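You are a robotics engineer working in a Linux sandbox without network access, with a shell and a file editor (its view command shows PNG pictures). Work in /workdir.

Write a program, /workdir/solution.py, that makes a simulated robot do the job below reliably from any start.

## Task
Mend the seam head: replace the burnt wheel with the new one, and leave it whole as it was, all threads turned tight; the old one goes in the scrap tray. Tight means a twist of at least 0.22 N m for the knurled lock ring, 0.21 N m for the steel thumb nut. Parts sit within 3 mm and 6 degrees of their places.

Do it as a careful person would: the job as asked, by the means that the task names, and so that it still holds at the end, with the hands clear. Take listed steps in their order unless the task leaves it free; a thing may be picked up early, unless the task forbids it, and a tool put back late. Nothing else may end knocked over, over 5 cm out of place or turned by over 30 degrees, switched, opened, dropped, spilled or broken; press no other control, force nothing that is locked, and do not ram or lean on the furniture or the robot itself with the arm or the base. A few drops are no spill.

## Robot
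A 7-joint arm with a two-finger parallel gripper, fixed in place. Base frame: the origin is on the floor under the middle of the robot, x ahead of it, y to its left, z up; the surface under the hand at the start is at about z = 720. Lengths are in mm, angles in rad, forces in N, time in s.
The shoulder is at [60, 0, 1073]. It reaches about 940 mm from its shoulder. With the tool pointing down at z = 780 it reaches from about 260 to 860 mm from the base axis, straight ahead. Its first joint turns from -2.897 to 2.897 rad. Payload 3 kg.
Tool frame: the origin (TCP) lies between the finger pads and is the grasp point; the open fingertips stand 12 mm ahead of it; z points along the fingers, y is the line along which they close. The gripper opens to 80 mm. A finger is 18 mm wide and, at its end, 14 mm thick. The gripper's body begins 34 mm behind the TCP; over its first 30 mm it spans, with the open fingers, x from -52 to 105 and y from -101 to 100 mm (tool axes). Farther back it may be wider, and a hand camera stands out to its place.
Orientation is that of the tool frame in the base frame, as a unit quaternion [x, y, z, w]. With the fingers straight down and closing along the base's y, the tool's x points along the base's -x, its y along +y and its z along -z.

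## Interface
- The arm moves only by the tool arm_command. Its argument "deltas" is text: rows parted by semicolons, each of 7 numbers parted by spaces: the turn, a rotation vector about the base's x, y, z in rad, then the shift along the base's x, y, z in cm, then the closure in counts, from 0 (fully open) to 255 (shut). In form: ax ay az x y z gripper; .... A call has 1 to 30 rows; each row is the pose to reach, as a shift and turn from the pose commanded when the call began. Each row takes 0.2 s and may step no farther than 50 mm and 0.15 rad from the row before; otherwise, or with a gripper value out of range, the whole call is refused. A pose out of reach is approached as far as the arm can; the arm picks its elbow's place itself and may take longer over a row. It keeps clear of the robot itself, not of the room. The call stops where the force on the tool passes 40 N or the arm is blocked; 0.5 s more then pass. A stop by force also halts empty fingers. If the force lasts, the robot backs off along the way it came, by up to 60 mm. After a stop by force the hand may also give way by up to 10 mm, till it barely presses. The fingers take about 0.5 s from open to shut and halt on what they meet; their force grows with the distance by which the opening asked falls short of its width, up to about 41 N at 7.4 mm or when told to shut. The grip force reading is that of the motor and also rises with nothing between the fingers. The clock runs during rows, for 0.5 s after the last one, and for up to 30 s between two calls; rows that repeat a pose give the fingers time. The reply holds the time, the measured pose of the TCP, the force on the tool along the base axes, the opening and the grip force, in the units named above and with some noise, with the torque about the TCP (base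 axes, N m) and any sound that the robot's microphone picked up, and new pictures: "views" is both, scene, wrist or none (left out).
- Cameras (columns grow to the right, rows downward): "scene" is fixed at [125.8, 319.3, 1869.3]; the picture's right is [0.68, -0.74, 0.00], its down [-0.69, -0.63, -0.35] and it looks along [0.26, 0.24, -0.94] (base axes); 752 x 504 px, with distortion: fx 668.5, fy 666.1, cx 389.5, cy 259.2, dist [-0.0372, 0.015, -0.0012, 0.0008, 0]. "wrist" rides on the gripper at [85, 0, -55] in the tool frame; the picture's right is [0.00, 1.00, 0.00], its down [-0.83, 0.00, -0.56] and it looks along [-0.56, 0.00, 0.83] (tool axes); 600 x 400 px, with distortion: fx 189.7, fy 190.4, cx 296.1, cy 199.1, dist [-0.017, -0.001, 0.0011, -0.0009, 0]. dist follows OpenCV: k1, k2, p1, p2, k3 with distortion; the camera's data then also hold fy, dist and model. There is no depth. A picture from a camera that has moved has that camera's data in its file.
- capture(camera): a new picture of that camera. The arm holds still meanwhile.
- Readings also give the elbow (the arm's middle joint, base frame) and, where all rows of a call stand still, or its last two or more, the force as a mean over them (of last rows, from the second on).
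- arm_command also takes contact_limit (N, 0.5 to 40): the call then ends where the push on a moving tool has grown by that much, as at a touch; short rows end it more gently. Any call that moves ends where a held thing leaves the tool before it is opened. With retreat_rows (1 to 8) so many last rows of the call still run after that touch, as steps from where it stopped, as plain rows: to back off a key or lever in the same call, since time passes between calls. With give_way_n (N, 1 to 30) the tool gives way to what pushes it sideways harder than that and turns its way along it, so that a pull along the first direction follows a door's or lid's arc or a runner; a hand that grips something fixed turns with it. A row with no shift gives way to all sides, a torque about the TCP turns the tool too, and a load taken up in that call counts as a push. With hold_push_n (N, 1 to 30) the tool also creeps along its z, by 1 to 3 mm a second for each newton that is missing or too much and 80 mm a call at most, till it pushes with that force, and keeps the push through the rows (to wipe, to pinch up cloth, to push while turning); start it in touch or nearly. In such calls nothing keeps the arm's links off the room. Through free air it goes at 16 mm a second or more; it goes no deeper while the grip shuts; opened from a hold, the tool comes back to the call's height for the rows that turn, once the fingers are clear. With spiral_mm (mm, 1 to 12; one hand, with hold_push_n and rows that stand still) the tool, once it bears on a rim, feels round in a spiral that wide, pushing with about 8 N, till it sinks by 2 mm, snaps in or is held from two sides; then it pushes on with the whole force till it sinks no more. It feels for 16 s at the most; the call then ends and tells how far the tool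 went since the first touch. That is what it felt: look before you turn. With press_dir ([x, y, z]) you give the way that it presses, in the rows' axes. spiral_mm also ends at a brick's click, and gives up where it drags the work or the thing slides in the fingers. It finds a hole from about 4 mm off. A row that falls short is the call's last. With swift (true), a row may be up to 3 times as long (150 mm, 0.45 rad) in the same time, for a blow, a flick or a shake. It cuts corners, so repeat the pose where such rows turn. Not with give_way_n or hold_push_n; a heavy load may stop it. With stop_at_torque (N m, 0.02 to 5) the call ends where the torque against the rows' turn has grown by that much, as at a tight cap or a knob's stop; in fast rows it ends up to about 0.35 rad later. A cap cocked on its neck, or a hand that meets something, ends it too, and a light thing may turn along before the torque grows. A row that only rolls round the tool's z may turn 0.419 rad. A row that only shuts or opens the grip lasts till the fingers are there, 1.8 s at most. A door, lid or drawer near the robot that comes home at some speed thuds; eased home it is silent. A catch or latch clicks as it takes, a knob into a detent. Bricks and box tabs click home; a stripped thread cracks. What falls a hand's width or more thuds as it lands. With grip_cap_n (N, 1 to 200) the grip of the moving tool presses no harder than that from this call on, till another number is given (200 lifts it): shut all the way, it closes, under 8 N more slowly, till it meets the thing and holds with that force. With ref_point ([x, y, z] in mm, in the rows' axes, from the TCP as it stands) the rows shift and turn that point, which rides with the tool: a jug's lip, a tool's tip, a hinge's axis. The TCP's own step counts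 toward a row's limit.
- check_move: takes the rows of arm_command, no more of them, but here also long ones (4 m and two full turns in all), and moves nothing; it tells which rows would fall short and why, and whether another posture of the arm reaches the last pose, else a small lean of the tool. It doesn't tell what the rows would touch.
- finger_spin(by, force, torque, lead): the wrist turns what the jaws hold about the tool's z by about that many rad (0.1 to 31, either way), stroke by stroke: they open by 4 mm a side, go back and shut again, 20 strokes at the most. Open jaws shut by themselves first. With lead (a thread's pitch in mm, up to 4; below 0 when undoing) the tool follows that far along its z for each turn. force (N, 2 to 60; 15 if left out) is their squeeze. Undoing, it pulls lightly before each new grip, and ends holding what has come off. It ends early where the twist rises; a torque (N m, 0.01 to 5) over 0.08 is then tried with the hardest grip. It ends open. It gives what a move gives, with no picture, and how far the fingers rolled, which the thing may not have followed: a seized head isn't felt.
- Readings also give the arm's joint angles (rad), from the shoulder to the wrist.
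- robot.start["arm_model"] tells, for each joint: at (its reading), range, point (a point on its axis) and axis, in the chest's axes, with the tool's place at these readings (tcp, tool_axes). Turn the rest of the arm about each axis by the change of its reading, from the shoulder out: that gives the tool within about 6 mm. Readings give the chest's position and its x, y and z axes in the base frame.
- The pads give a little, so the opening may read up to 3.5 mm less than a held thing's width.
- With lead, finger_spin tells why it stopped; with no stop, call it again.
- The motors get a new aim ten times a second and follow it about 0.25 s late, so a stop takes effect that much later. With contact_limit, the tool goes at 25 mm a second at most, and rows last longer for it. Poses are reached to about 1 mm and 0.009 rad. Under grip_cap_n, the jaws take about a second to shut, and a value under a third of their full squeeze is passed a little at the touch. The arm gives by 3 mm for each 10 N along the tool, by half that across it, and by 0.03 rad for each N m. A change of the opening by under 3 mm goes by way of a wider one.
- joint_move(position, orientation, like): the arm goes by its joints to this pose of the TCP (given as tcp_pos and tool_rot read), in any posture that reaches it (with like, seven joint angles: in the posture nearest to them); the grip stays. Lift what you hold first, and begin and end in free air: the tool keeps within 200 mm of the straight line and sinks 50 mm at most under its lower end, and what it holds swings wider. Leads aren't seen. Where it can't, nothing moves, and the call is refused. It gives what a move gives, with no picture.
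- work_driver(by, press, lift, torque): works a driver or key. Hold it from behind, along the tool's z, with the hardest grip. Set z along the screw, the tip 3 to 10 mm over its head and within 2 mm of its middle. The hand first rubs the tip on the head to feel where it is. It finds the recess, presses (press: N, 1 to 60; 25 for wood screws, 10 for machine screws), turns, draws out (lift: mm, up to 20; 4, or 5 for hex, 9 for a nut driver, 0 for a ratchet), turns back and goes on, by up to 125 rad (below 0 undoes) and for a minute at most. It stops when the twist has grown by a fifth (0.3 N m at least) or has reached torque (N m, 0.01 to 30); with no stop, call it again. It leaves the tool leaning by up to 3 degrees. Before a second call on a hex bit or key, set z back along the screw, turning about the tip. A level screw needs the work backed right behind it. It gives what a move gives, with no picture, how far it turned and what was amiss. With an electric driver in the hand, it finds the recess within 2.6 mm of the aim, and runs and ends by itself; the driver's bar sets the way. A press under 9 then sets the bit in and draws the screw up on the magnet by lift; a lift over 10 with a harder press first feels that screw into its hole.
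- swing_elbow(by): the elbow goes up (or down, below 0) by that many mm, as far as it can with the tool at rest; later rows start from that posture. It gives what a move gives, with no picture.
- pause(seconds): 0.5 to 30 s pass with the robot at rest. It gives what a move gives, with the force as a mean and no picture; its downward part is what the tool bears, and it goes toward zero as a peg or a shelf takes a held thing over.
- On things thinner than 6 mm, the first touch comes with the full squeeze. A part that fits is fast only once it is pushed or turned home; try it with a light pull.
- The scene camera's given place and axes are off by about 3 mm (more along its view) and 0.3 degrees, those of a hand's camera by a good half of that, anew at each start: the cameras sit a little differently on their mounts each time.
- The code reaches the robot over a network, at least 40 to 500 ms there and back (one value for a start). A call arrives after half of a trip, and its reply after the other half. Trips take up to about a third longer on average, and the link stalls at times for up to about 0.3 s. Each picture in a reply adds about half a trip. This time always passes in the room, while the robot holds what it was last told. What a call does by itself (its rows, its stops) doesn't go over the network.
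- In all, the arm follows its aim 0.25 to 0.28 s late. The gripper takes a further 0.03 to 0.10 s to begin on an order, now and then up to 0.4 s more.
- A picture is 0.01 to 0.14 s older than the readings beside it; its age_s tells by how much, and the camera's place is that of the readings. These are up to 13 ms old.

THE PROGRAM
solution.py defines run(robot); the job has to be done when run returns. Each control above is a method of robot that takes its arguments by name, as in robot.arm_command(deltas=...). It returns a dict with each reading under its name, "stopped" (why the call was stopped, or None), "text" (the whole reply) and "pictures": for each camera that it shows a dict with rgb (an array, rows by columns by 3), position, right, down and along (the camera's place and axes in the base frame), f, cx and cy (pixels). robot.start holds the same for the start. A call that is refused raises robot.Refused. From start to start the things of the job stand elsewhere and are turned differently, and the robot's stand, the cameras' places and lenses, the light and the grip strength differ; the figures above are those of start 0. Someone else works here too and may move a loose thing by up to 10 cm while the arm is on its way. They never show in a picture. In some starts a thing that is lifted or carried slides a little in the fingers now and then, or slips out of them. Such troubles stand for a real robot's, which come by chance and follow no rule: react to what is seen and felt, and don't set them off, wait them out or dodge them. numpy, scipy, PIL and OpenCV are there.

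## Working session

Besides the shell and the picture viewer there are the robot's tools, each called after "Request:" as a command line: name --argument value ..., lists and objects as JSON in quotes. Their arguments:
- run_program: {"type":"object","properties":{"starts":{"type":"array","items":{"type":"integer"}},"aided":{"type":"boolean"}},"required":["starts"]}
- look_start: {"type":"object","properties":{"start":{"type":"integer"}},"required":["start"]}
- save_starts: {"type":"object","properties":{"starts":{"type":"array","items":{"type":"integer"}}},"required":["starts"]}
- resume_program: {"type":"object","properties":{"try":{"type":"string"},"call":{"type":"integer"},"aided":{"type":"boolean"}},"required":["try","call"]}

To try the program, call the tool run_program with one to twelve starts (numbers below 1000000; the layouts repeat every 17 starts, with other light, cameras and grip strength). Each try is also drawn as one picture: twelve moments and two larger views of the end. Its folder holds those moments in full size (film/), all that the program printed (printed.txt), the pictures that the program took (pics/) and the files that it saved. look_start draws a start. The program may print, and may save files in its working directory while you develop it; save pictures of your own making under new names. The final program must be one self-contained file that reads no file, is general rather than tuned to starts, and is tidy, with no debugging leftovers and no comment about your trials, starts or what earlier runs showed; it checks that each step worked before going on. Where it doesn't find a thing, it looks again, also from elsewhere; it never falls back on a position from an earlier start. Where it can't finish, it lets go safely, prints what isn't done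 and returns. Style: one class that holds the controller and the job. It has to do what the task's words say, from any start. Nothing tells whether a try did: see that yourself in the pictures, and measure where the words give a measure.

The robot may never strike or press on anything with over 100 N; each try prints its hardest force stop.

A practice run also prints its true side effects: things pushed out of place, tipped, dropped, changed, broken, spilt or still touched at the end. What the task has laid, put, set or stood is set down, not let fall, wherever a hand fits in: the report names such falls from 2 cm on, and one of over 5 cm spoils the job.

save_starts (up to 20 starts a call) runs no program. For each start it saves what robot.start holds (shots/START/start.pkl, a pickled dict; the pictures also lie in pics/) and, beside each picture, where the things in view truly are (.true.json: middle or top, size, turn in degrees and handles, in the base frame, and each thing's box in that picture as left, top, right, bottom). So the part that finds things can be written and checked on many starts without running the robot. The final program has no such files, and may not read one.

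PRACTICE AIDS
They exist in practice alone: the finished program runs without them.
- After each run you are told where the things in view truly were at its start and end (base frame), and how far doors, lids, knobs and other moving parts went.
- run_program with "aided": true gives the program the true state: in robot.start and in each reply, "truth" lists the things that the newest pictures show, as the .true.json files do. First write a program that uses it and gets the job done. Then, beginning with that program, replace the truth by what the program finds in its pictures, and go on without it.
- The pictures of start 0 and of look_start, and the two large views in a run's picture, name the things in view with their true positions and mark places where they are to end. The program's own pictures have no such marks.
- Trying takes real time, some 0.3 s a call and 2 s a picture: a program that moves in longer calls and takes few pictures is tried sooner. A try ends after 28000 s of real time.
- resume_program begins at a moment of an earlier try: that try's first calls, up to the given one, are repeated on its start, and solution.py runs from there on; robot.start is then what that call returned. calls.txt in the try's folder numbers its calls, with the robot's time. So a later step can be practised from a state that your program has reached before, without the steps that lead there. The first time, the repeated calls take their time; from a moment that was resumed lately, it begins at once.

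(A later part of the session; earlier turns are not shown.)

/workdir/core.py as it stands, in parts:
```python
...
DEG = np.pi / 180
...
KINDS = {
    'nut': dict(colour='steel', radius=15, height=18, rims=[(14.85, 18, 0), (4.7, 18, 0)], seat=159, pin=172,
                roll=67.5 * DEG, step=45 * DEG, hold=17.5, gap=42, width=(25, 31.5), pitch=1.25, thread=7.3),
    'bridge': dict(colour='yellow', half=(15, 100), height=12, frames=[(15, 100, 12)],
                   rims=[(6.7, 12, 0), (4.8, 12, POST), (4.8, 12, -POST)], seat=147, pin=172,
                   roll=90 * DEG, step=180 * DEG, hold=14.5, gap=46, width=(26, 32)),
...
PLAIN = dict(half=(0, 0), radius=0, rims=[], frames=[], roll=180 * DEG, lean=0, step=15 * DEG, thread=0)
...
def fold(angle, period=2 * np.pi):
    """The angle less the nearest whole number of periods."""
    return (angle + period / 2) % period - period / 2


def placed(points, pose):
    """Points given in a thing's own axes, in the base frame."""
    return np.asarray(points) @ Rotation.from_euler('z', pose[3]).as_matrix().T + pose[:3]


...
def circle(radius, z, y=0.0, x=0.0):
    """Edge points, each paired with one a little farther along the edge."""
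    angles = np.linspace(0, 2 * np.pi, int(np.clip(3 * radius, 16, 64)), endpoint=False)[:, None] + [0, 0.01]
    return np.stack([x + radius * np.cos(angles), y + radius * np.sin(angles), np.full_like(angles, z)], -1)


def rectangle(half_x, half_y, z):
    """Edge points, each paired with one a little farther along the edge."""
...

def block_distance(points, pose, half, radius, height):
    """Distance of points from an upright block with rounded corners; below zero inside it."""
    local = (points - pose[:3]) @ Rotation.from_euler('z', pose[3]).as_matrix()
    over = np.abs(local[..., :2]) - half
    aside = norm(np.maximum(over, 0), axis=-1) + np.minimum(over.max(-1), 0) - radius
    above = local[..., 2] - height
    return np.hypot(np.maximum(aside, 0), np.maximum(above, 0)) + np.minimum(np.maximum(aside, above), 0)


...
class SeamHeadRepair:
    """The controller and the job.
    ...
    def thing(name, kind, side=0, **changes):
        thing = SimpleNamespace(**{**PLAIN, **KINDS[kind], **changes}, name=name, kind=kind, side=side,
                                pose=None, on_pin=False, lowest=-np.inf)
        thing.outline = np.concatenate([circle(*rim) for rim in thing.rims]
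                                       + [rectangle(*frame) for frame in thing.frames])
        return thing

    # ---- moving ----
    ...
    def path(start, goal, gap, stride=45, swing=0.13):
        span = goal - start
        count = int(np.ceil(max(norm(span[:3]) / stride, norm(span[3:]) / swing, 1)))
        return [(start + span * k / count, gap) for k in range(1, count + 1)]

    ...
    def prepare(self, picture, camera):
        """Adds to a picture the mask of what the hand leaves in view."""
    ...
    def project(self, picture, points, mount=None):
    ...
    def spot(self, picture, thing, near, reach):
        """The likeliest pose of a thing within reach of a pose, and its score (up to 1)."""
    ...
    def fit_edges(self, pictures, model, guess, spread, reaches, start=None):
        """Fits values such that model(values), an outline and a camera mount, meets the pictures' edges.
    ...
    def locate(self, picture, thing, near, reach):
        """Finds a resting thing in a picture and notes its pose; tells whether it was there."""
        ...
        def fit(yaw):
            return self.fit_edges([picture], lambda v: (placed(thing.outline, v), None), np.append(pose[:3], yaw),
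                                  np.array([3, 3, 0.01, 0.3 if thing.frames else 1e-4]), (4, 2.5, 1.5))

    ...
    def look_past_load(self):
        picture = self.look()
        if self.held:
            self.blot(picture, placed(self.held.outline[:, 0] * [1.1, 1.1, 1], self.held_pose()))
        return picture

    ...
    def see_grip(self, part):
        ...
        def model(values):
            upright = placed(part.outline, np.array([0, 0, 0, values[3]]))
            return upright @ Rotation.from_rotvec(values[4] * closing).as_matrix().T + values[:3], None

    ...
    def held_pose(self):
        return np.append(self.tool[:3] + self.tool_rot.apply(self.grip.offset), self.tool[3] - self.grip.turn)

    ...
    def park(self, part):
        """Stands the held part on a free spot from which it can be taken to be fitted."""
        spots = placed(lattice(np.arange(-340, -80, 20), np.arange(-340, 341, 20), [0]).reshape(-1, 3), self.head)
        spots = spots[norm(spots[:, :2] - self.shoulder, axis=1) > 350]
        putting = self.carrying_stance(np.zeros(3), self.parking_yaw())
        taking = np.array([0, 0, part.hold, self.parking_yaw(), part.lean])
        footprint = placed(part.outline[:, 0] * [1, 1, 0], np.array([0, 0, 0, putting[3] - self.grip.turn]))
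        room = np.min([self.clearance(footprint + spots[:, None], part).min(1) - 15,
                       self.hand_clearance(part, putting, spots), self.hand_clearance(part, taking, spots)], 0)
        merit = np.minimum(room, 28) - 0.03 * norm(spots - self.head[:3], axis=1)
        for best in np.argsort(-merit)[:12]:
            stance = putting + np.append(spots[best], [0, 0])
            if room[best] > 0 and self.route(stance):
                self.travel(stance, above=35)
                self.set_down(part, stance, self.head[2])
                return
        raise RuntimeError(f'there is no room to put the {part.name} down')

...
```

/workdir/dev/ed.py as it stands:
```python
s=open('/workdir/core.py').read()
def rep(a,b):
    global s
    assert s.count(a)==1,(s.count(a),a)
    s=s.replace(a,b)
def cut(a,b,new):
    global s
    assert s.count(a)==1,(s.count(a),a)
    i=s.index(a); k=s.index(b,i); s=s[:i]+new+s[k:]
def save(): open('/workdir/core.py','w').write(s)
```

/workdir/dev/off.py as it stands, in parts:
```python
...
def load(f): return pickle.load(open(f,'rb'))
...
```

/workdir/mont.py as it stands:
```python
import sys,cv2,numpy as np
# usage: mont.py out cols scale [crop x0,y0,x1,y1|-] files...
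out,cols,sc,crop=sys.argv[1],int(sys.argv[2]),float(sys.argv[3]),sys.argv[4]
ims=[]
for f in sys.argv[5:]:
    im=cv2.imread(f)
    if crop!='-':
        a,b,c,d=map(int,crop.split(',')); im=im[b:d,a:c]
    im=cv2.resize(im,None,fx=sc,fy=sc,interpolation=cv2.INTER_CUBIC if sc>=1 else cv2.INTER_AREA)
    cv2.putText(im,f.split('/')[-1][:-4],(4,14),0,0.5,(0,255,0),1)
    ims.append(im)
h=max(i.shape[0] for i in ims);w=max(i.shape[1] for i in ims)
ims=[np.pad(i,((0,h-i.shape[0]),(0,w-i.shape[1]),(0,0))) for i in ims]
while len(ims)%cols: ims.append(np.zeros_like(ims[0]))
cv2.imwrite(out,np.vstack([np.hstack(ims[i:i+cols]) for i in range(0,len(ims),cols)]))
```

```bash
cd /workdir && grep -h -B5 "tip of the spindle" runs/020_start{0,3,6}/log.txt | sed 's/  */ /g; s/: the force on the tool.*//' | cut -c1-200; ./lg 020_start0 250 275 330
```

```text
134 304.3 take_off/travel [565.4 566.2 940. 67.2 -0.2] e [ 0.3 0.9 -0.2 -0.4 -0.2] F [-0.8, 0.5, 0.0] Tz 0.0 w 54.2 0.1 q [0.709, 0.826, 0.204, 1.178, -0.161, 1.152, -0.258]
135 305.5 take_off/travel [563.9 564.8 909.5 67.3 -0.1] e [-1.2 -0.5 -0.7 -0.2 -0.1] F [-0.2, -0.6, -0.1] Tz 0.0 w 54.2 0.0 q [0.709, 0.852, 0.201, 1.211, -0.168, 1.093, -0.255]
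136 309.3 ake_off/feel_spindle/lower [564.1 564.8 851.8 67.3 -0.1] e [-1. -0.5 -0.4 -0.2 -0.1] F [0.8, 0.5, -0.9] Tz 0.0 w 54.2 0.1
137 311.6 ake_off/feel_spindle/lower [564.8 565.4 847.8 67.3 -0.2] e [-0.3 0.1 3.6 -0.2 -0.2] F [-0.2, -0.1, 1.2] Tz 0.01 w 54.2 0.1 stopped in row 8
138 312.8 ake_off/feel_spindle/lower [564.4 565.2 847.8 67.3 -0.4] e [-0.7 -0.1 3.6 -0.2 -0.4] F [-1.9, -1.3, 5.1] Tz -0.01 w 54.2 0.1
!!! Trying again: the tip of the spindle was not where it should be.
--
129 292.2 take_off/travel [649.9 248.4 942. 22.3 -0. ] e [ 0.5 -1.4 1.5 -0.2 -0. ] F [0.1, 0.0, -0.2] Tz -0.01 w 54.4 0.0 q [0.138, 0.431, 0.286, 1.841, -0.147, 0.89, 0.103]
130 293.2 take_off/travel [651.6 249.6 912.7 22.5 -0.1] e [ 2.2 -0.2 2.2 0. -0.1] F [-0.3, -0.2, 1.0] Tz 0.02 w 54.4 0.0 q [0.148, 0.482, 0.274, 1.847, -0.168, 0.836, 0.113]
131 297.0 ake_off/feel_spindle/lower [649.8 249.2 853.3 22.4 -0.1] e [ 0.4 -0.6 0.8 -0.1 -0.1] F [0.2, 0.4, -0.2] Tz 0.01 w 54.4 0.1
132 299.1 ake_off/feel_spindle/lower [649.7 249.9 847.8 22.5 -0. ] e [ 0.3 0.1 3.3 0. -0. ] F [0.3, 0.0, -0.8] Tz -0.02 w 54.4 0.1 stopped in row 7
133 300.2 ake_off/feel_spindle/lower [649.9 249.8 847.8 22.5 -0.4] e [ 0.5 -0. 3.3 0. -0.4] F [-1.8, 0.7, 5.8] Tz -0.01 w 54.4 0.0
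!!! Trying again: the tip of the spindle was not where it should be.
134 301.8 take_off/travel/rise [650.1 247.6 939.5 22.4 -0. ] e [ 0.7 -2.2 -1. -0.1 -0. ] F [0.6, -1.0, -1.0] Tz 0.02 w 54.4 0.1 q [0.143, 0.433, 0.278, 1.845, -0.147, 0.885, 0.098]
136 303.0 take_off/travel [651.1 249.5 911.3 22.5 -0.1] e [ 1.7 -0.3 0.8 0. -0.1] F [0.2, 0.2, 0.0] Tz 0.0 w 54.4 0.0 q [0.155, 0.48, 0.267, 1.85, -0.164, 0.831, 0.11]
137 306.8 ake_off/feel_spindle/lower [649.7 250.5 852.3 22.4 -0.1] e [ 0.3 0.7 -0.2 -0.1 -0.1] F [-0.5, 0.0, -0.4] Tz -0.04 w 54.4 0.0
138 309.0 ake_off/feel_spindle/lower [649.2 249.4 847.9 22.4 -0.1] e [-0.2 -0.4 3.4 -0.1 -0.1] F [-0.5, 0.4, 0.5] Tz 0.0 w 54.4 0.1 stopped in row 8
139 310.1 ake_off/feel_spindle/lower [649.5 249.2 847.9 22.4 -0.2] e [ 0.1 -0.6 3.4 -0.1 -0.2] F [-2.5, -1.4, 7.0] Tz 0.03 w 54.4 0.1
!!! Trying again: the tip of the spindle was not where it should be.
--
128 276.3 take_off/travel [649.7 152.3 942.6 22.1 -0.1] e [-0.4 1.8 1.6 -0.3 -0.1] F [1.3, 0.2, 0.4] Tz -0.02 w 54.5 0.1 q [-0.152, 0.36, 0.429, 1.972, -0.195, 0.846, -0.003]
129 277.1 take_off/travel [649.3 151.4 914. 22.4 -0.1] e [-0.8 0.9 3. -0. -0.1] F [-0.4, 0.3, -0.5] Tz -0.01 w 54.5 0.1 q [-0.14, 0.407, 0.412, 1.988, -0.223, 0.791, 0.01]
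130 280.7 ake_off/feel_spindle/lower [650.2 149.9 853.3 22.4 -0.1] e [ 0.1 -0.6 0.3 -0. -0.1] F [0.2, 0.1, -1.1] Tz -0.02 w 54.5 0.0
131 283.2 ake_off/feel_spindle/lower [649.9 150.7 847.7 22.4 -0.1] e [-0.2 0.2 2.7 -0. -0.1] F [-0.3, 0.5, 0.0] Tz 0.0 w 54.5 0.0 stopped in row 8
132 284.2 ake_off/feel_spindle/lower [650. 150.7 847.7 22.3 -0.4] e [-0.1 0.2 2.7 -0.2 -0.4] F [0.8, 0.0, 4.9] Tz -0.01 w 54.5 0.1
!!! Trying again: the tip of the spindle was not where it should be.
250 549.6 park/travel [351.1 296.5 769. 134.9 44.8] e [-0.6 -1.4 -1.9 0.1 -0.1] F [0.1,0.7,-1.3] Tz -0.01 w 51.7 40.8 q [1.159,0.454,-0.138,2.421,-1.051,0.827,-0.377]
251 551.6 park/set_down/lower [352.3 297.8 740.3 135.1 44.8] e [0.6 -0.1 -0.6 0.3 -0. ] F [0.3,-0.6,-2.1] Tz -0.02 w 51.6 40.9
252 553.2 park/set_down/lower [352.1 297.4 735.8 134.9 44.8] e [0.4 -0.5 9.9 0.1 -0.1] F [-0.6,-0.3,1.2] Tz 0.05 w 51.6 41.0 ST 4
253 554.6 park/set_down/lower [351.9 297.4 735.8 135.1 44.8] e [0.2 -0.5 9.9 0.3 -0. ] F [-0.6,-0.9,1.6] Tz 0.01 w 51.6 40.8 ST 3
254 556.1 park/set_down/let_go/jaws [352. 297.4 735.8 135. 44.8] e [0.1 0. 0. -0.1 -0. ] F [1.0,0.1,-0.4] Tz 0.0 w 63.7 0.1
255 558.8 park/set_down/let_go/rise [351. 296.1 939.2 135.1 44.6] e [-0.9 -1.3 -1. 0. -0.2] F [0.5,0.0,0.2] Tz -0.03 w 63.7 0.0
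===== burnt wheel park call 255 t 558.8 18:05:46
256 559.7 take_off/jaws [351.1 296.3 939.1 135.1 44.6] e [-0.8 -1.1 -1.1 0. -0.2] F [0.3,0.1,0.5] Tz 0.01 w 57.6 0.0
258 563.6 take_off/travel [563.7 561.5 939.6 225. 44.9] e [0. -2.4 -0.6 -0. -0.1] F [0.3,0.4,0.3] Tz -0.01 w 57.6 0.0 q [0.668,0.641,0.061,1.726,-1.222,-0.019,-1.991]
259 564.7 take_off/travel [564.3 562.6 909.2 224.7 45. ] e [0.6 -1.3 -1. -0.4 -0. ] F [-0.7,1.1,-0.1] Tz 0.02 w 57.6 0.1 q [0.777,0.709,-0.08,1.667,-1.332,-0.084,-1.819]
260 570.9 take_off/close_on/lower [564.3 563.6 805.5 224.8 45. ] e [0.6 -0.3 0.8 -0.2 -0. ] F [0.3,0.3,0.5] Tz 0.05 w 57.6 0.0
261 572.6 take_off/close_on/jaws [564.2 563.7 805.5 224.7 45. ] e [0.5 -0.2 0.8 -0.4 -0. ] F [-1.1,0.5,0.5] Tz 0.02 w 45.2 41.4
 HELD 262 burnt wheel [-8.59 0.06 11.34] tilt 0 yaw -45.0
262 576.1 take_off/lift [563.6 563.7 912.1 224.6 44.9] e [-0.1 -0.2 0.4 -0.4 -0.1] F [0.0,-0.6,-5.5] Tz 0.0 w 45.2 40.7
263 577.5 take_off/lift/rise [564.4 564.2 941.1 224.8 44.9] e [0.7 0.3 0.9 -0.2 -0.1] F [-0.3,0.8,-5.0] Tz -0.02 w 45.2 41.0
 SLIDE 266 burnt wheel [-11.18 0.2 14.56] tilt 1 yaw -136.0
266 581.8 park/travel [594.4 227.8 941.2 134. 45.1] e [2.2 0.6 1. -0.7 0.1] F [-0.3,0.8,-4.4] Tz -0.01 w 45.2 41.1 q [0.915,0.281,-0.368,2.166,-1.009,0.817,-1.016]
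267 583.4 park/travel [591.4 229.5 780.5 134. 45.1] e [-0.8 2.3 0. -0.6 0.2] F [-0.7,0.1,-5.7] Tz 0.01 w 45.2 41.4 q [0.883,0.654,-0.354,2.07,-1.138,0.625,-0.723]
268 585.4 park/set_down/lower [592.4 226.5 750.3 134. 44.9] e [0.2 -0.7 -0.2 -0.7 -0. ] F [0.3,0.3,-6.7] Tz 0.05 w 45.2 41.3
269 586.8 park/set_down/lower [592.2 226.9 749.1 134.3 45.3] e [0. -0.3 13.6 -0.3 0.3] F [-0.9,0.4,-3.3] Tz -0.03 w 45.2 41.1 ST 3
270 588.2 park/set_down/lower [592.3 226.7 749.1 134.3 45.3] e [0.1 -0.5 13.6 -0.3 0.3] F [-0.5,1.3,-4.0] Tz 0.02 w 45.2 41.3 ST 3
271 589.3 park/set_down/let_go/jaws [592.7 227.2 749.1 134.1 44.6] e [0.4 0.5 0. -0.2 -0.6] F [0.1,-0.8,0.0] Tz 0.01 w 58.1 0.0
272 591.7 park/set_down/let_go/rise [593.5 226.4 941.2 134.3 44.6] e [1.2 -0.3 1. -0. -0.7] F [0.3,0.9,-0.4] Tz -0.02 w 58.1 0.1
===== burnt wheel scrap call 272 t 591.7 18:06:03
274 593.2 pick_up/jaws [593.6 226.7 940.8 134.1 44.7] e [1.3 0. 0.6 -0.2 -0.5] F [-0.8,-0.1,-0.3] Tz 0.04 w 79.8 0.0
```

```bash
cd /workdir; ./lg 020_start0 283 295 420
```

```text
283 607.5 pick_up/lift/rise [593.7 225.1 939.7 135. -0.4] e [-0.1 0.8 -0.5 0. -0.4] F [0.3,-0.5,-5.8] Tz -0.01 w 45.3 41.2
 not in reach [747.91 430.79 748.8 2.39 -0.01]
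285 610.0 scrap/travel [743.3 423.2 940.3 137.1 -0.4] e [-4.6 -7.6 0.1 -0. -0.1] F [-0.7,-0.1,-5.8] Tz 0.0 w 45.3 40.8 out of reach,approached as far as the arm can: row 6 (row 6: the arm is stretched; short by 9.0 mm and 0.0 rad) q [0.564,1.234,-0.047,0.428,0.054,1.48,-1.85]
!!! Trying again: the arm was stopped on its way.
 not in reach [747.91 430.79 748.8 2.39 -0.01]
287 611.2 scrap/travel [743.4 423.2 939.7 137.1 -0.4] e [-4.5 -7.6 -0.5 -0. -0.1] F [0.1,0.5,-4.9] Tz 0.01 w 45.3 41.0 out of reach,approached as far as the arm can: row 1 (row 1: the arm is stretched; short by 9.0 mm and 0.0 rad) q [0.564,1.232,-0.047,0.431,0.054,1.477,-1.85]
!!! Trying again: the arm was stopped on its way.
 not in reach [747.91 430.79 748.8 2.39 -0.01]
289 612.5 scrap/travel [742.9 424.3 940. 137.2 -0.4] e [-5. -6.5 -0.2 0.1 -0.1] F [0.1,-0.4,-5.3] Tz 0.02 w 45.3 40.5 out of reach,approached as far as the arm can: row 1 (row 1: the arm is stretched; short by 9.0 mm and 0.0 rad) q [0.565,1.23,-0.047,0.435,0.052,1.477,-1.848]
!!! Trying again: the arm was stopped on its way.
 not in reach [747.91 430.79 748.8 2.39 -0.01]
291 613.7 scrap/travel [743. 424.1 940.1 137.2 -0.4] e [-4.9 -6.7 -0.1 0.1 -0.1] F [-0.1,0.3,-5.6] Tz 0.0 w 45.3 41.1 out of reach,approached as far as the arm can: row 1 (row 1: the arm is stretched; short by 8.0 mm and 0.0 rad) q [0.565,1.23,-0.047,0.435,0.052,1.477,-1.848]
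!!! Trying again: the arm was stopped on its way.
 not in reach [747.91 430.79 748.8 2.39 -0.01]
293 615.1 scrap/travel [742.5 424.9 939.9 137.2 -0.4] e [-5.4 -5.9 -0.3 0.1 -0.1] F [-0.2,0.3,-5.6] Tz 0.03 w 45.3 41.2 out of reach,approached as far as the arm can: row 1 (row 1: the arm is stretched; short by 8.0 mm and 0.0 rad) q [0.567,1.229,-0.047,0.436,0.052,1.475,-1.847]
!!! Trying again: the arm was stopped on its way.
 not in reach [747.91 430.79 748.8 2.39 -0.01]
295 616.4 scrap/travel [742.5 424.8 939.9 137.1 -0.4] e [-5.4 -6. -0.3 -0. -0.1] F [-0.4,0.0,-4.8] Tz 0.0 w 45.3 40.8 out of reach,approached as far as the arm can: row 1 (row 1: the arm is stretched; short by 8.0 mm and 0.0 rad) q [0.567,1.229,-0.047,0.436,0.052,1.475,-1.848]
!!! Trying again: the arm was stopped on its way.
!!! Not done: the burnt wheel could not be put in its place.
```

```bash
cd /workdir && ./lg 020_start5 283 320 200 | grep -E "PIC|spot|LOCATE|not in" ; ./lg 020_start6 283 321 200 | grep -E "PIC|spot|LOCATE|not in"; ./lg 020_start1 428 445 200
```

```text
 PIC 10 wrist pick_up
 spot [587.53 287.95 721.01 0.19] 0.89
 LOCATE new wheel True [586.43 288.71 721.01 -0.01] err [0.43 0.71 1.01] yaw -4.3 tilt 0
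 PIC 11 wrist pick_up
 spot [585.93 288.21 721.01 -0.01] 0.85
 LOCATE new wheel True [585.99 288.54 721.01 1.76] err [-0.01 0.54 1.01] yaw 6.6 tilt 0
 PIC 12 wrist pick_up
 spot [587.49 288.04 721.01 1.76] 0.89
 LOCATE new wheel True [586.5 288.72 721.01 1.56] err [0.5 0.72 1.01] yaw -4.3 tilt 0
 PIC 13 wrist pick_up
 spot [586. 288.22 721.01 1.56] 0.85
 LOCATE new wheel True [586.03 288.59 721.01 1.77] err [0.03 0.59 1.01] yaw 7.7 tilt 0
 PIC 14 wrist pick_up
 spot [587.53 288.09 721.01 1.77] 0.89
 LOCATE new wheel True [586.59 288.73 721.01 1.58] err [0.59 0.73 1.01] yaw -3.7 tilt 0
 PIC 15 wrist pick_up
 spot [586.09 288.23 721.01 1.58] 0.83
 LOCATE new wheel True [586.11 288.64 721.01 3.33] err [0.11 0.64 1.01] yaw 6.6 tilt 0
 PIC 12 wrist pick_up
 spot [713.72 353.14 721.04 0.69] 0.91
 LOCATE new wheel True [713.6 354.31 721.04 0.89] err [0.6 1.31 1.04] yaw 8.0 tilt 0
 PIC 13 wrist pick_up
 spot [713.1 353.81 721.04 0.89] 0.89
 LOCATE new wheel True [713.53 354.22 721.04 0.69] err [0.53 1.22 1.04] yaw -3.6 tilt 0
 PIC 14 wrist pick_up
 spot [713.03 352.72 721.04 0.69] 0.91
 LOCATE new wheel True [713.25 353.69 721.04 0.87] err [0.25 0.69 1.04] yaw 7.0 tilt 0
 PIC 15 wrist pick_up
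 spot [713.75 353.19 721.04 0.87] 0.89
 LOCATE new wheel True [713.26 354.23 721.04 0.65] err [0.26 1.23 1.04] yaw -5.7 tilt 0
 PIC 16 wrist pick_up
 spot [713.76 352.73 721.04 0.65] 0.91
 LOCATE new wheel True [713.4 354.33 721.04 0.85] err [0.4 1.33 1.04] yaw 5.6 tilt 0
 PIC 17 wrist pick_up
 spot [713.9 353.83 721.04 0.85] 0.89
 LOCATE new wheel True [713.55 354.23 721.04 0.66] err [0.55 1.23 1.04] yaw -5.2 tilt 0
```

```bash
cd /workdir; python mont.py /tmp/m.png 3 4 240,130,360,250 runs/020_start5/p10.png runs/020_start5/p11.png runs/020_start6/p12.png runs/020_start6/p13.png runs/020_start3/p10.png runs/020_start8/p10.png; tail -22 runs/020_start1/log.txt | sed 's/  */ /g' | cut -c1-160
```

```text
===== knurled lock ring fit call 423 t 795.2 18:07:31
 not in reach [445.2 359.61 740.28 2.35 0. ]
 not in reach [445.2 359.61 740.28 3.13 0. ]
 not in reach [445.2 359.61 740.28 1.56 0. ]
 not in reach [445.2 359.61 740.28 3.92 0. ]
 not in reach [445.2 359.61 740.28 0.78 0. ]
 not in reach [445.2 359.61 740.28 -0.01 0. ]
 not in reach [445.2 359.61 740.28 -0.79 0. ]
===== knurled lock ring park call 430 t 795.2 18:07:35
 not in reach [445.2 359.61 740.28 2.35 0. ]
 not in reach [445.2 359.61 740.28 2.61 0. ]
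 not in reach [445.2 359.61 740.28 2.09 0. ]
 not in reach [445.2 359.61 740.28 2.87 0. ]
 not in reach [445.2 359.61 740.28 1.83 0. ]
 not in reach [445.2 359.61 740.28 3.13 0. ]
 not in reach [445.2 359.61 740.28 1.56 0. ]
 not in reach [445.2 359.61 740.28 3.4 0. ]
 not in reach [445.2 359.61 740.28 1.3 0. ]
 not in reach [445.2 359.61 740.28 3.66 0. ]
 not in reach [445.2 359.61 740.28 1.04 0. ]
 not in reach [445.2 359.61 740.28 3.92 0. ]
!!! Not done: there is no way to grasp the knurled lock ring.
```

View /tmp/m.png

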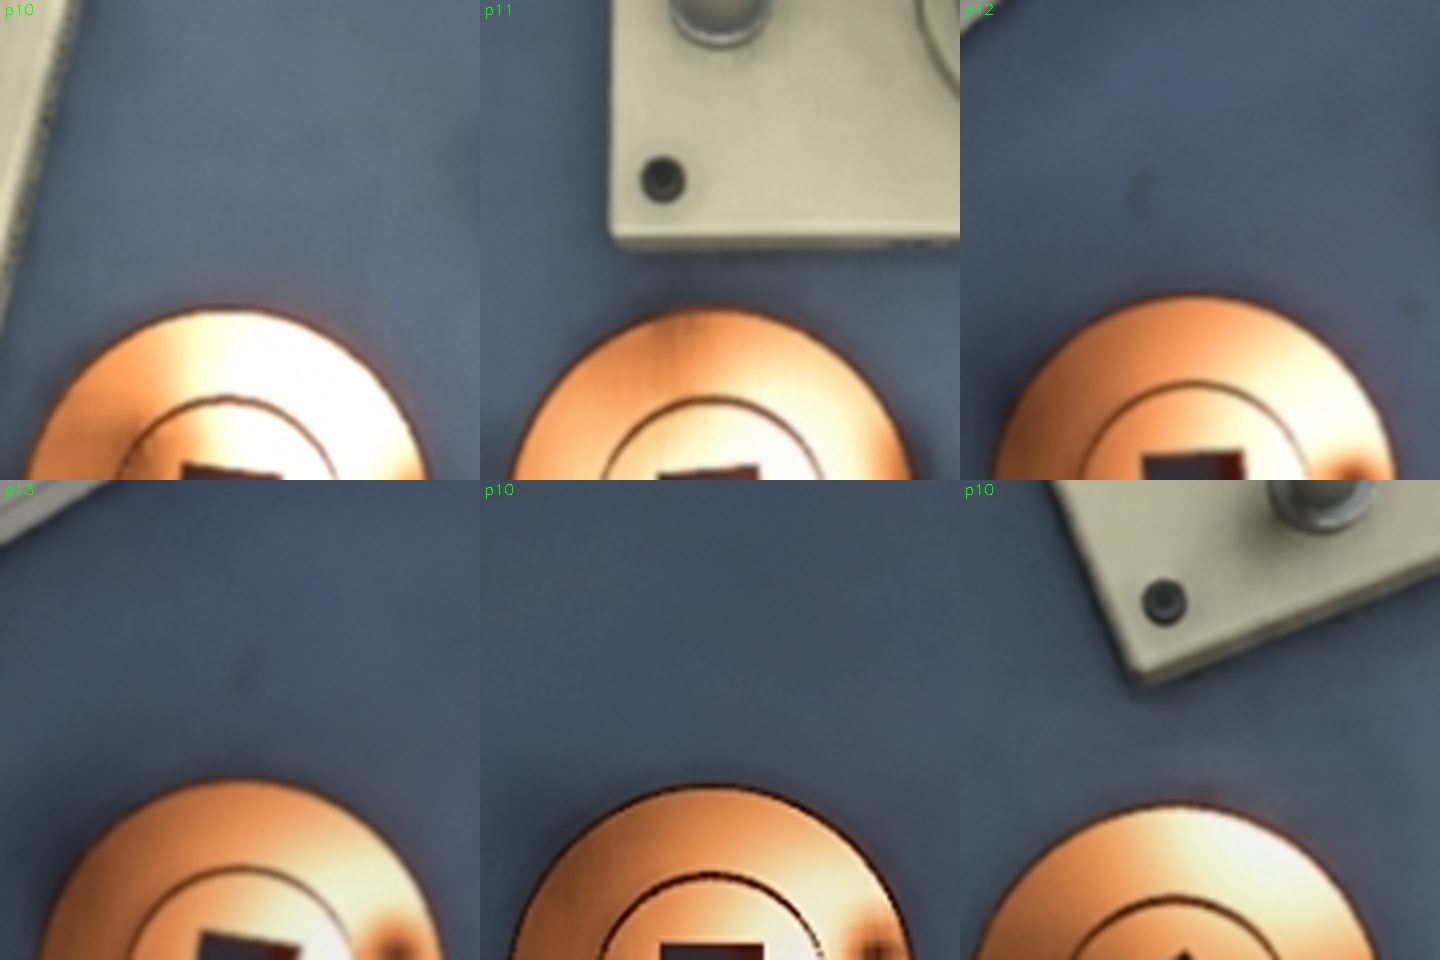

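```bash
cd /workdir; cat dev/off.py; cat > dev/rl.py <<'EOF'
import sys,pickle; sys.path.insert(0,'/workdir')
import core; from core import *
np.set_printoptions(suppress=True,precision=2,linewidth=200)
def reload_pic(path):
    d=pickle.load(open(path,'rb'))
    j=SeamHeadRepair.__new__(SeamHeadRepair); j.__dict__.update(d['state'])
    for t in j.things:
        n=j.thing(t.name,t.kind,t.side,colour=t.colour)
        for k,v in n.__dict__.items():
            if k not in ('pose','on_pin','lowest') or not hasattr(t,k): setattr(t,k,v)
    j.now=dict(tcp_pos=d['tcp'],tool_rot=d['rot'],gripper_width=d['w'])
    return j,j.prepare(d['pic'],d['cam']),d['truth']
def draw(j,pic,pts,centre=None,half=70,k=4):
    px=j.project(pic,pts.reshape(-1,3)); c=(px.mean(0) if centre is None else np.array(centre)).astype(int)
    im=cv2.getRectSubPix(pic['rgb'][:,:,::-1].copy(),(2*half+1,2*half+1),tuple(map(float,c)))
    im=cv2.resize(im,None,fx=k,fy=k,interpolation=cv2.INTER_CUBIC)
    for p in (px-c+half+0.5)*k: cv2.circle(im,(int(p[0]),int(p[1])),1,(0,255,0),-1)
    return im
def sheet(ims,cols,out='/tmp/m.png'):
    ims=list(ims)
    while len(ims)%cols: ims.append(np.zeros_like(ims[0]))
    cv2.imwrite(out,np.vstack([np.hstack(ims[i:i+cols]) for i in range(0,len(ims),cols)]))
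EOF
cat > /tmp/t.py <<'EOF'
exec(open('/workdir/dev/rl.py').read())
ims=[]
for f in ['020_start5/p10','020_start5/p11','020_start6/p12','020_start6/p13']:
    j,pic,T=reload_pic(f'runs/{f}.pkl'); th=j.wheel
    t=[x for x in T if x['name']=='new wheel'][0]
    pose,_=j.spot(pic,th,th.pose,130)
    for turn in np.arange(0,90,22.5)*DEG:
        v,sh=j.fit_edges([pic],lambda v:(placed(th.outline,v),None),np.append(pose[:3],pose[3]+turn),np.array([3,3,.01,.3]),(4,2.5,1.5))
        print(f,round(fold((pose[3]+turn)/DEG-t['yaw'],90),1),'->',round(fold(v[3]/DEG-t['yaw'],90),1),round(sh,2))
    j.locate(pic,th,th.pose,130); ims.append(draw(j,pic,placed(th.outline[:,0],th.pose),half=60))
sheet(ims,2)
EOF
python /tmp/t.py
```

```text
import sys; sys.path.insert(0,'/workdir')
import pickle,json,time,numpy as np,cv2
from core import *
np.set_printoptions(suppress=True,precision=2,linewidth=200)
def load(f): return pickle.load(open(f,'rb'))
class Fake:
    def __init__(s,st): s.start=load(f'/workdir/shots/{st}/start.pkl')
def job(st): return SeamHeadRepair(Fake(st))
def pic(j,f,w=80,cam='wrist'):
    d=load(f); j.now=dict(tcp_pos=d['tcp'],tool_rot=d['rot'],gripper_width=d.get('w',w)); j.read_tool(1.5)
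    return j.prepare(d['pic'],d.get('cam',cam)),d['truth']
def tr(t,name): return [x for x in t if x['name']==name and 'centre' in x]
020_start5/p10 6.9 -> -3.2 0.91
020_start5/p10 29.4 -> -4.3 0.92
020_start5/p10 -38.1 -> 41.3 0.79
020_start5/p10 -15.6 -> -3.2 0.91
020_start5/p11 -4.3 -> 6.9 0.86
020_start5/p11 18.2 -> 8.4 0.84
020_start5/p11 40.7 -> 8.8 0.79
020_start5/p11 -26.8 -> 6.6 0.86
020_start6/p12 -3.7 -> 8.0 0.89
020_start6/p12 18.8 -> 8.4 0.89
020_start6/p12 41.3 -> 30.8 0.82
020_start6/p12 -26.2 -> 9.1 0.88
020_start6/p13 8.0 -> -2.4 0.89
020_start6/p13 30.5 -> -3.6 0.94
020_start6/p13 -37.0 -> -0.9 0.86
020_start6/p13 -14.5 -> -2.2 0.89
```

View /tmp/m.png

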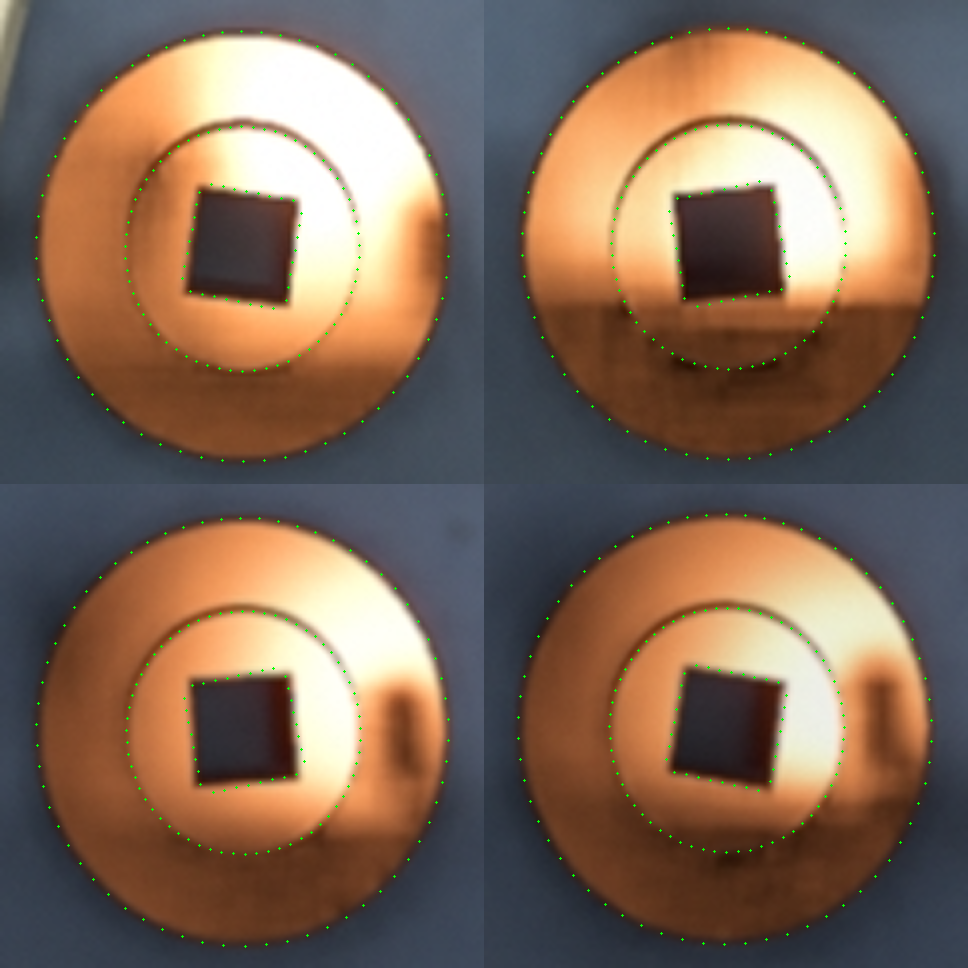

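```bash
cd /workdir && cat > /tmp/e.py <<'EOF'
exec(open('dev/ed.py').read())
rep('''        thing = SimpleNamespace(**{**PLAIN, **KINDS[kind], **changes}, name=name, kind=kind, side=side,
                                pose=None, on_pin=False, lowest=-np.inf)
        thing.outline = np.concatenate([circle(*rim) for rim in thing.rims]
                                       + [rectangle(*frame) for frame in thing.frames])
        return thing
''','''        return SimpleNamespace(**{**PLAIN, **KINDS[kind], **changes}, name=name, kind=kind, side=side,
                               pose=None, on_pin=False, lowest=-np.inf)
''')
rep('''def block_distance(''','''def edges_of(thing, pose):
    """The edges of a thing that show from above. Points on a round thing's rims don't turn with it."""
    rims = [placed(circle(*rim), pose * [1, 1, 1, not thing.radius]) for rim in thing.rims]
    return np.concatenate(rims + [placed(rectangle(*frame), pose) for frame in thing.frames])


def block_distance(''')
rep("lambda v: (placed(thing.outline, v), None)","lambda v: (edges_of(thing, v), None)")
rep("placed(self.held.outline[:, 0] * [1.1, 1.1, 1], self.held_pose())","placed(edges_of(self.held, np.zeros(4))[:, 0] * [1.1, 1.1, 1], self.held_pose())")
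rep("placed(part.outline, np.array([0, 0, 0, values[3]]))","edges_of(part, np.array([0, 0, 0, values[3]]))")
rep("placed(part.outline[:, 0] * [1, 1, 0], np.array([0, 0, 0, putting[3] - self.grip.turn]))","edges_of(part, np.array([0, 0, 0, putting[3] - self.grip.turn]))[:, 0] * [1, 1, 0]")
save()
EOF
python /tmp/e.py; sed -i 's/placed(th.outline,v)/edges_of(th,v)/; s/placed(th.outline\[:,0\],th.pose)/edges_of(th,th.pose)[:,0]/' /tmp/t.py; python /tmp/t.py; ./lg 020_start1 340 423 260 | grep -E "q \[|=====|GRIP|SLIDE|40" | cut -c1-230 | tail -32
```

```text
020_start5/p10 6.9 -> 0.1 0.72
020_start5/p10 29.4 -> 5.9 0.71
020_start5/p10 -38.1 -> -35.6 0.68
020_start5/p10 -15.6 -> -0.3 0.7
020_start5/p11 -4.3 -> 0.4 0.79
020_start5/p11 18.2 -> 0.6 0.81
020_start5/p11 40.7 -> 41.1 0.63
020_start5/p11 -26.8 -> -0.3 0.76
020_start6/p12 -3.7 -> -0.4 0.7
020_start6/p12 18.8 -> -0.0 0.68
020_start6/p12 41.3 -> 37.6 0.62
020_start6/p12 -26.2 -> -4.1 0.69
020_start6/p13 8.0 -> -0.7 0.66
020_start6/p13 30.5 -> 2.2 0.65
020_start6/p13 -37.0 -> -22.1 0.54
020_start6/p13 -14.5 -> -1.0 0.66
===== fibre washer fit call 391 t 755.9 18:07:10
405 760.7 pick_up/jaws [461. 601.3 942.7 226. 45. ] e [0.1 -0.8 1.4 0.5 0.1] F [0.1,-0.4,-0.2] Tz 0.04 w 79.9 0.0
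407 763.4 pick_up/travel [147.5 627.1 943.8 240.6 45.3] e [-1.5 -1. 2.5 0.4 0.3] F [-0.7,-1.1,0.2] Tz -0.01 w 79.9 0.0 q [2.276,0.63,-0.997,1.862,-2.36,-0.215,-0.183]
408 765.0 pick_up/travel [150.2 630.3 790.4 240.4 45.4] e [1.2 2.2 2.6 0.2 0.4] F [0.2,0.2,0.1] Tz 0.0 w 79.9 0.1 q [1.901,0.766,-0.506,1.834,-2.477,0.106,-0.094]
410 766.6 pick_up/close_on/jaws [150.4 629.9 790.1 240.3 45.3] e [1.4 1.8 2.3 0.1 0.3] F [0.3,0.0,-0.1] Tz -0.02 w 49.6 0.0
411 770.0 pick_up/close_on/lower [150.4 627.3 738.2 240.3 45.3] e [0.7 -0.4 0.4 0.1 0.3] F [-0.7,0.4,-0.1] Tz -0.01 w 49.6 0.0
412 771.7 pick_up/close_on/jaws [150.4 627.3 738.4 240.3 45.3] e [0.7 -0.4 0.6 0.1 0.3] F [0.1,0.0,-0.2] Tz 0.0 w 36.1 38.1
413 774.3 pick_up/lift/rise [149.5 626.4 941.5 240.5 45.2] e [-0.2 -1.3 0.2 0.3 0.2] F [-0.5,-0.2,0.7] Tz 0.0 w 36.1 37.9
415 777.5 fit/travel [459.9 599.2 942.5 225.4 45.5] e [0.6 0.2 1.2 0.4 0.2] F [0.6,0.1,0.3] Tz 0.0 w 36.1 37.9 q [1.438,0.747,-0.682,1.494,-2.292,-0.307,-0.431]
416 778.6 fit/travel [459.3 599.5 921.9 225.4 45.6] e [-0. 0.5 1.5 0.4 0.3] F [-0.7,0.6,-0.4] Tz 0.03 w 36.1 38.4 q [1.393,0.75,-0.614,1.515,-2.285,-0.255,-0.463]
 GRIP fibre washer (array([2.69,1. ,-0.08,-0. ,-0. ]),(0.9242424242424242)) namespace(offset=array([-8.99,1.2 ,15.38]),turn=(4.976110654807863),lean=(0.7954821850018753)) err [1.48 -1.05 0.22] yaw 6.3 tilt 1
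===== knurled lock ring fit call 423 t 795.2 18:07:31
 not in reach [445.2 359.61 740.28 2.35 0. ]
 not in reach [445.2 359.61 740.28 3.13 0. ]
 not in reach [445.2 359.61 740.28 1.56 0. ]
 not in reach [445.2 359.61 740.28 3.92 0. ]
 not in reach [445.2 359.61 740.28 0.78 0. ]
 not in reach [445.2 359.61 740.28 -0.01 0. ]
 not in reach [445.2 359.61 740.28 -0.79 0. ]
===== knurled lock ring park call 430 t 795.2 18:07:35
 not in reach [445.2 359.61 740.28 2.35 0. ]
 not in reach [445.2 359.61 740.28 2.61 0. ]
 not in reach [445.2 359.61 740.28 2.09 0. ]
 not in reach [445.2 359.61 740.28 2.87 0. ]
 not in reach [445.2 359.61 740.28 1.83 0. ]
 not in reach [445.2 359.61 740.28 3.13 0. ]
 not in reach [445.2 359.61 740.28 1.56 0. ]
 not in reach [445.2 359.61 740.28 3.4 0. ]
 not in reach [445.2 359.61 740.28 1.3 0. ]
 not in reach [445.2 359.61 740.28 3.66 0. ]
 not in reach [445.2 359.61 740.28 1.04 0. ]
 not in reach [445.2 359.61 740.28 3.92 0. ]
```

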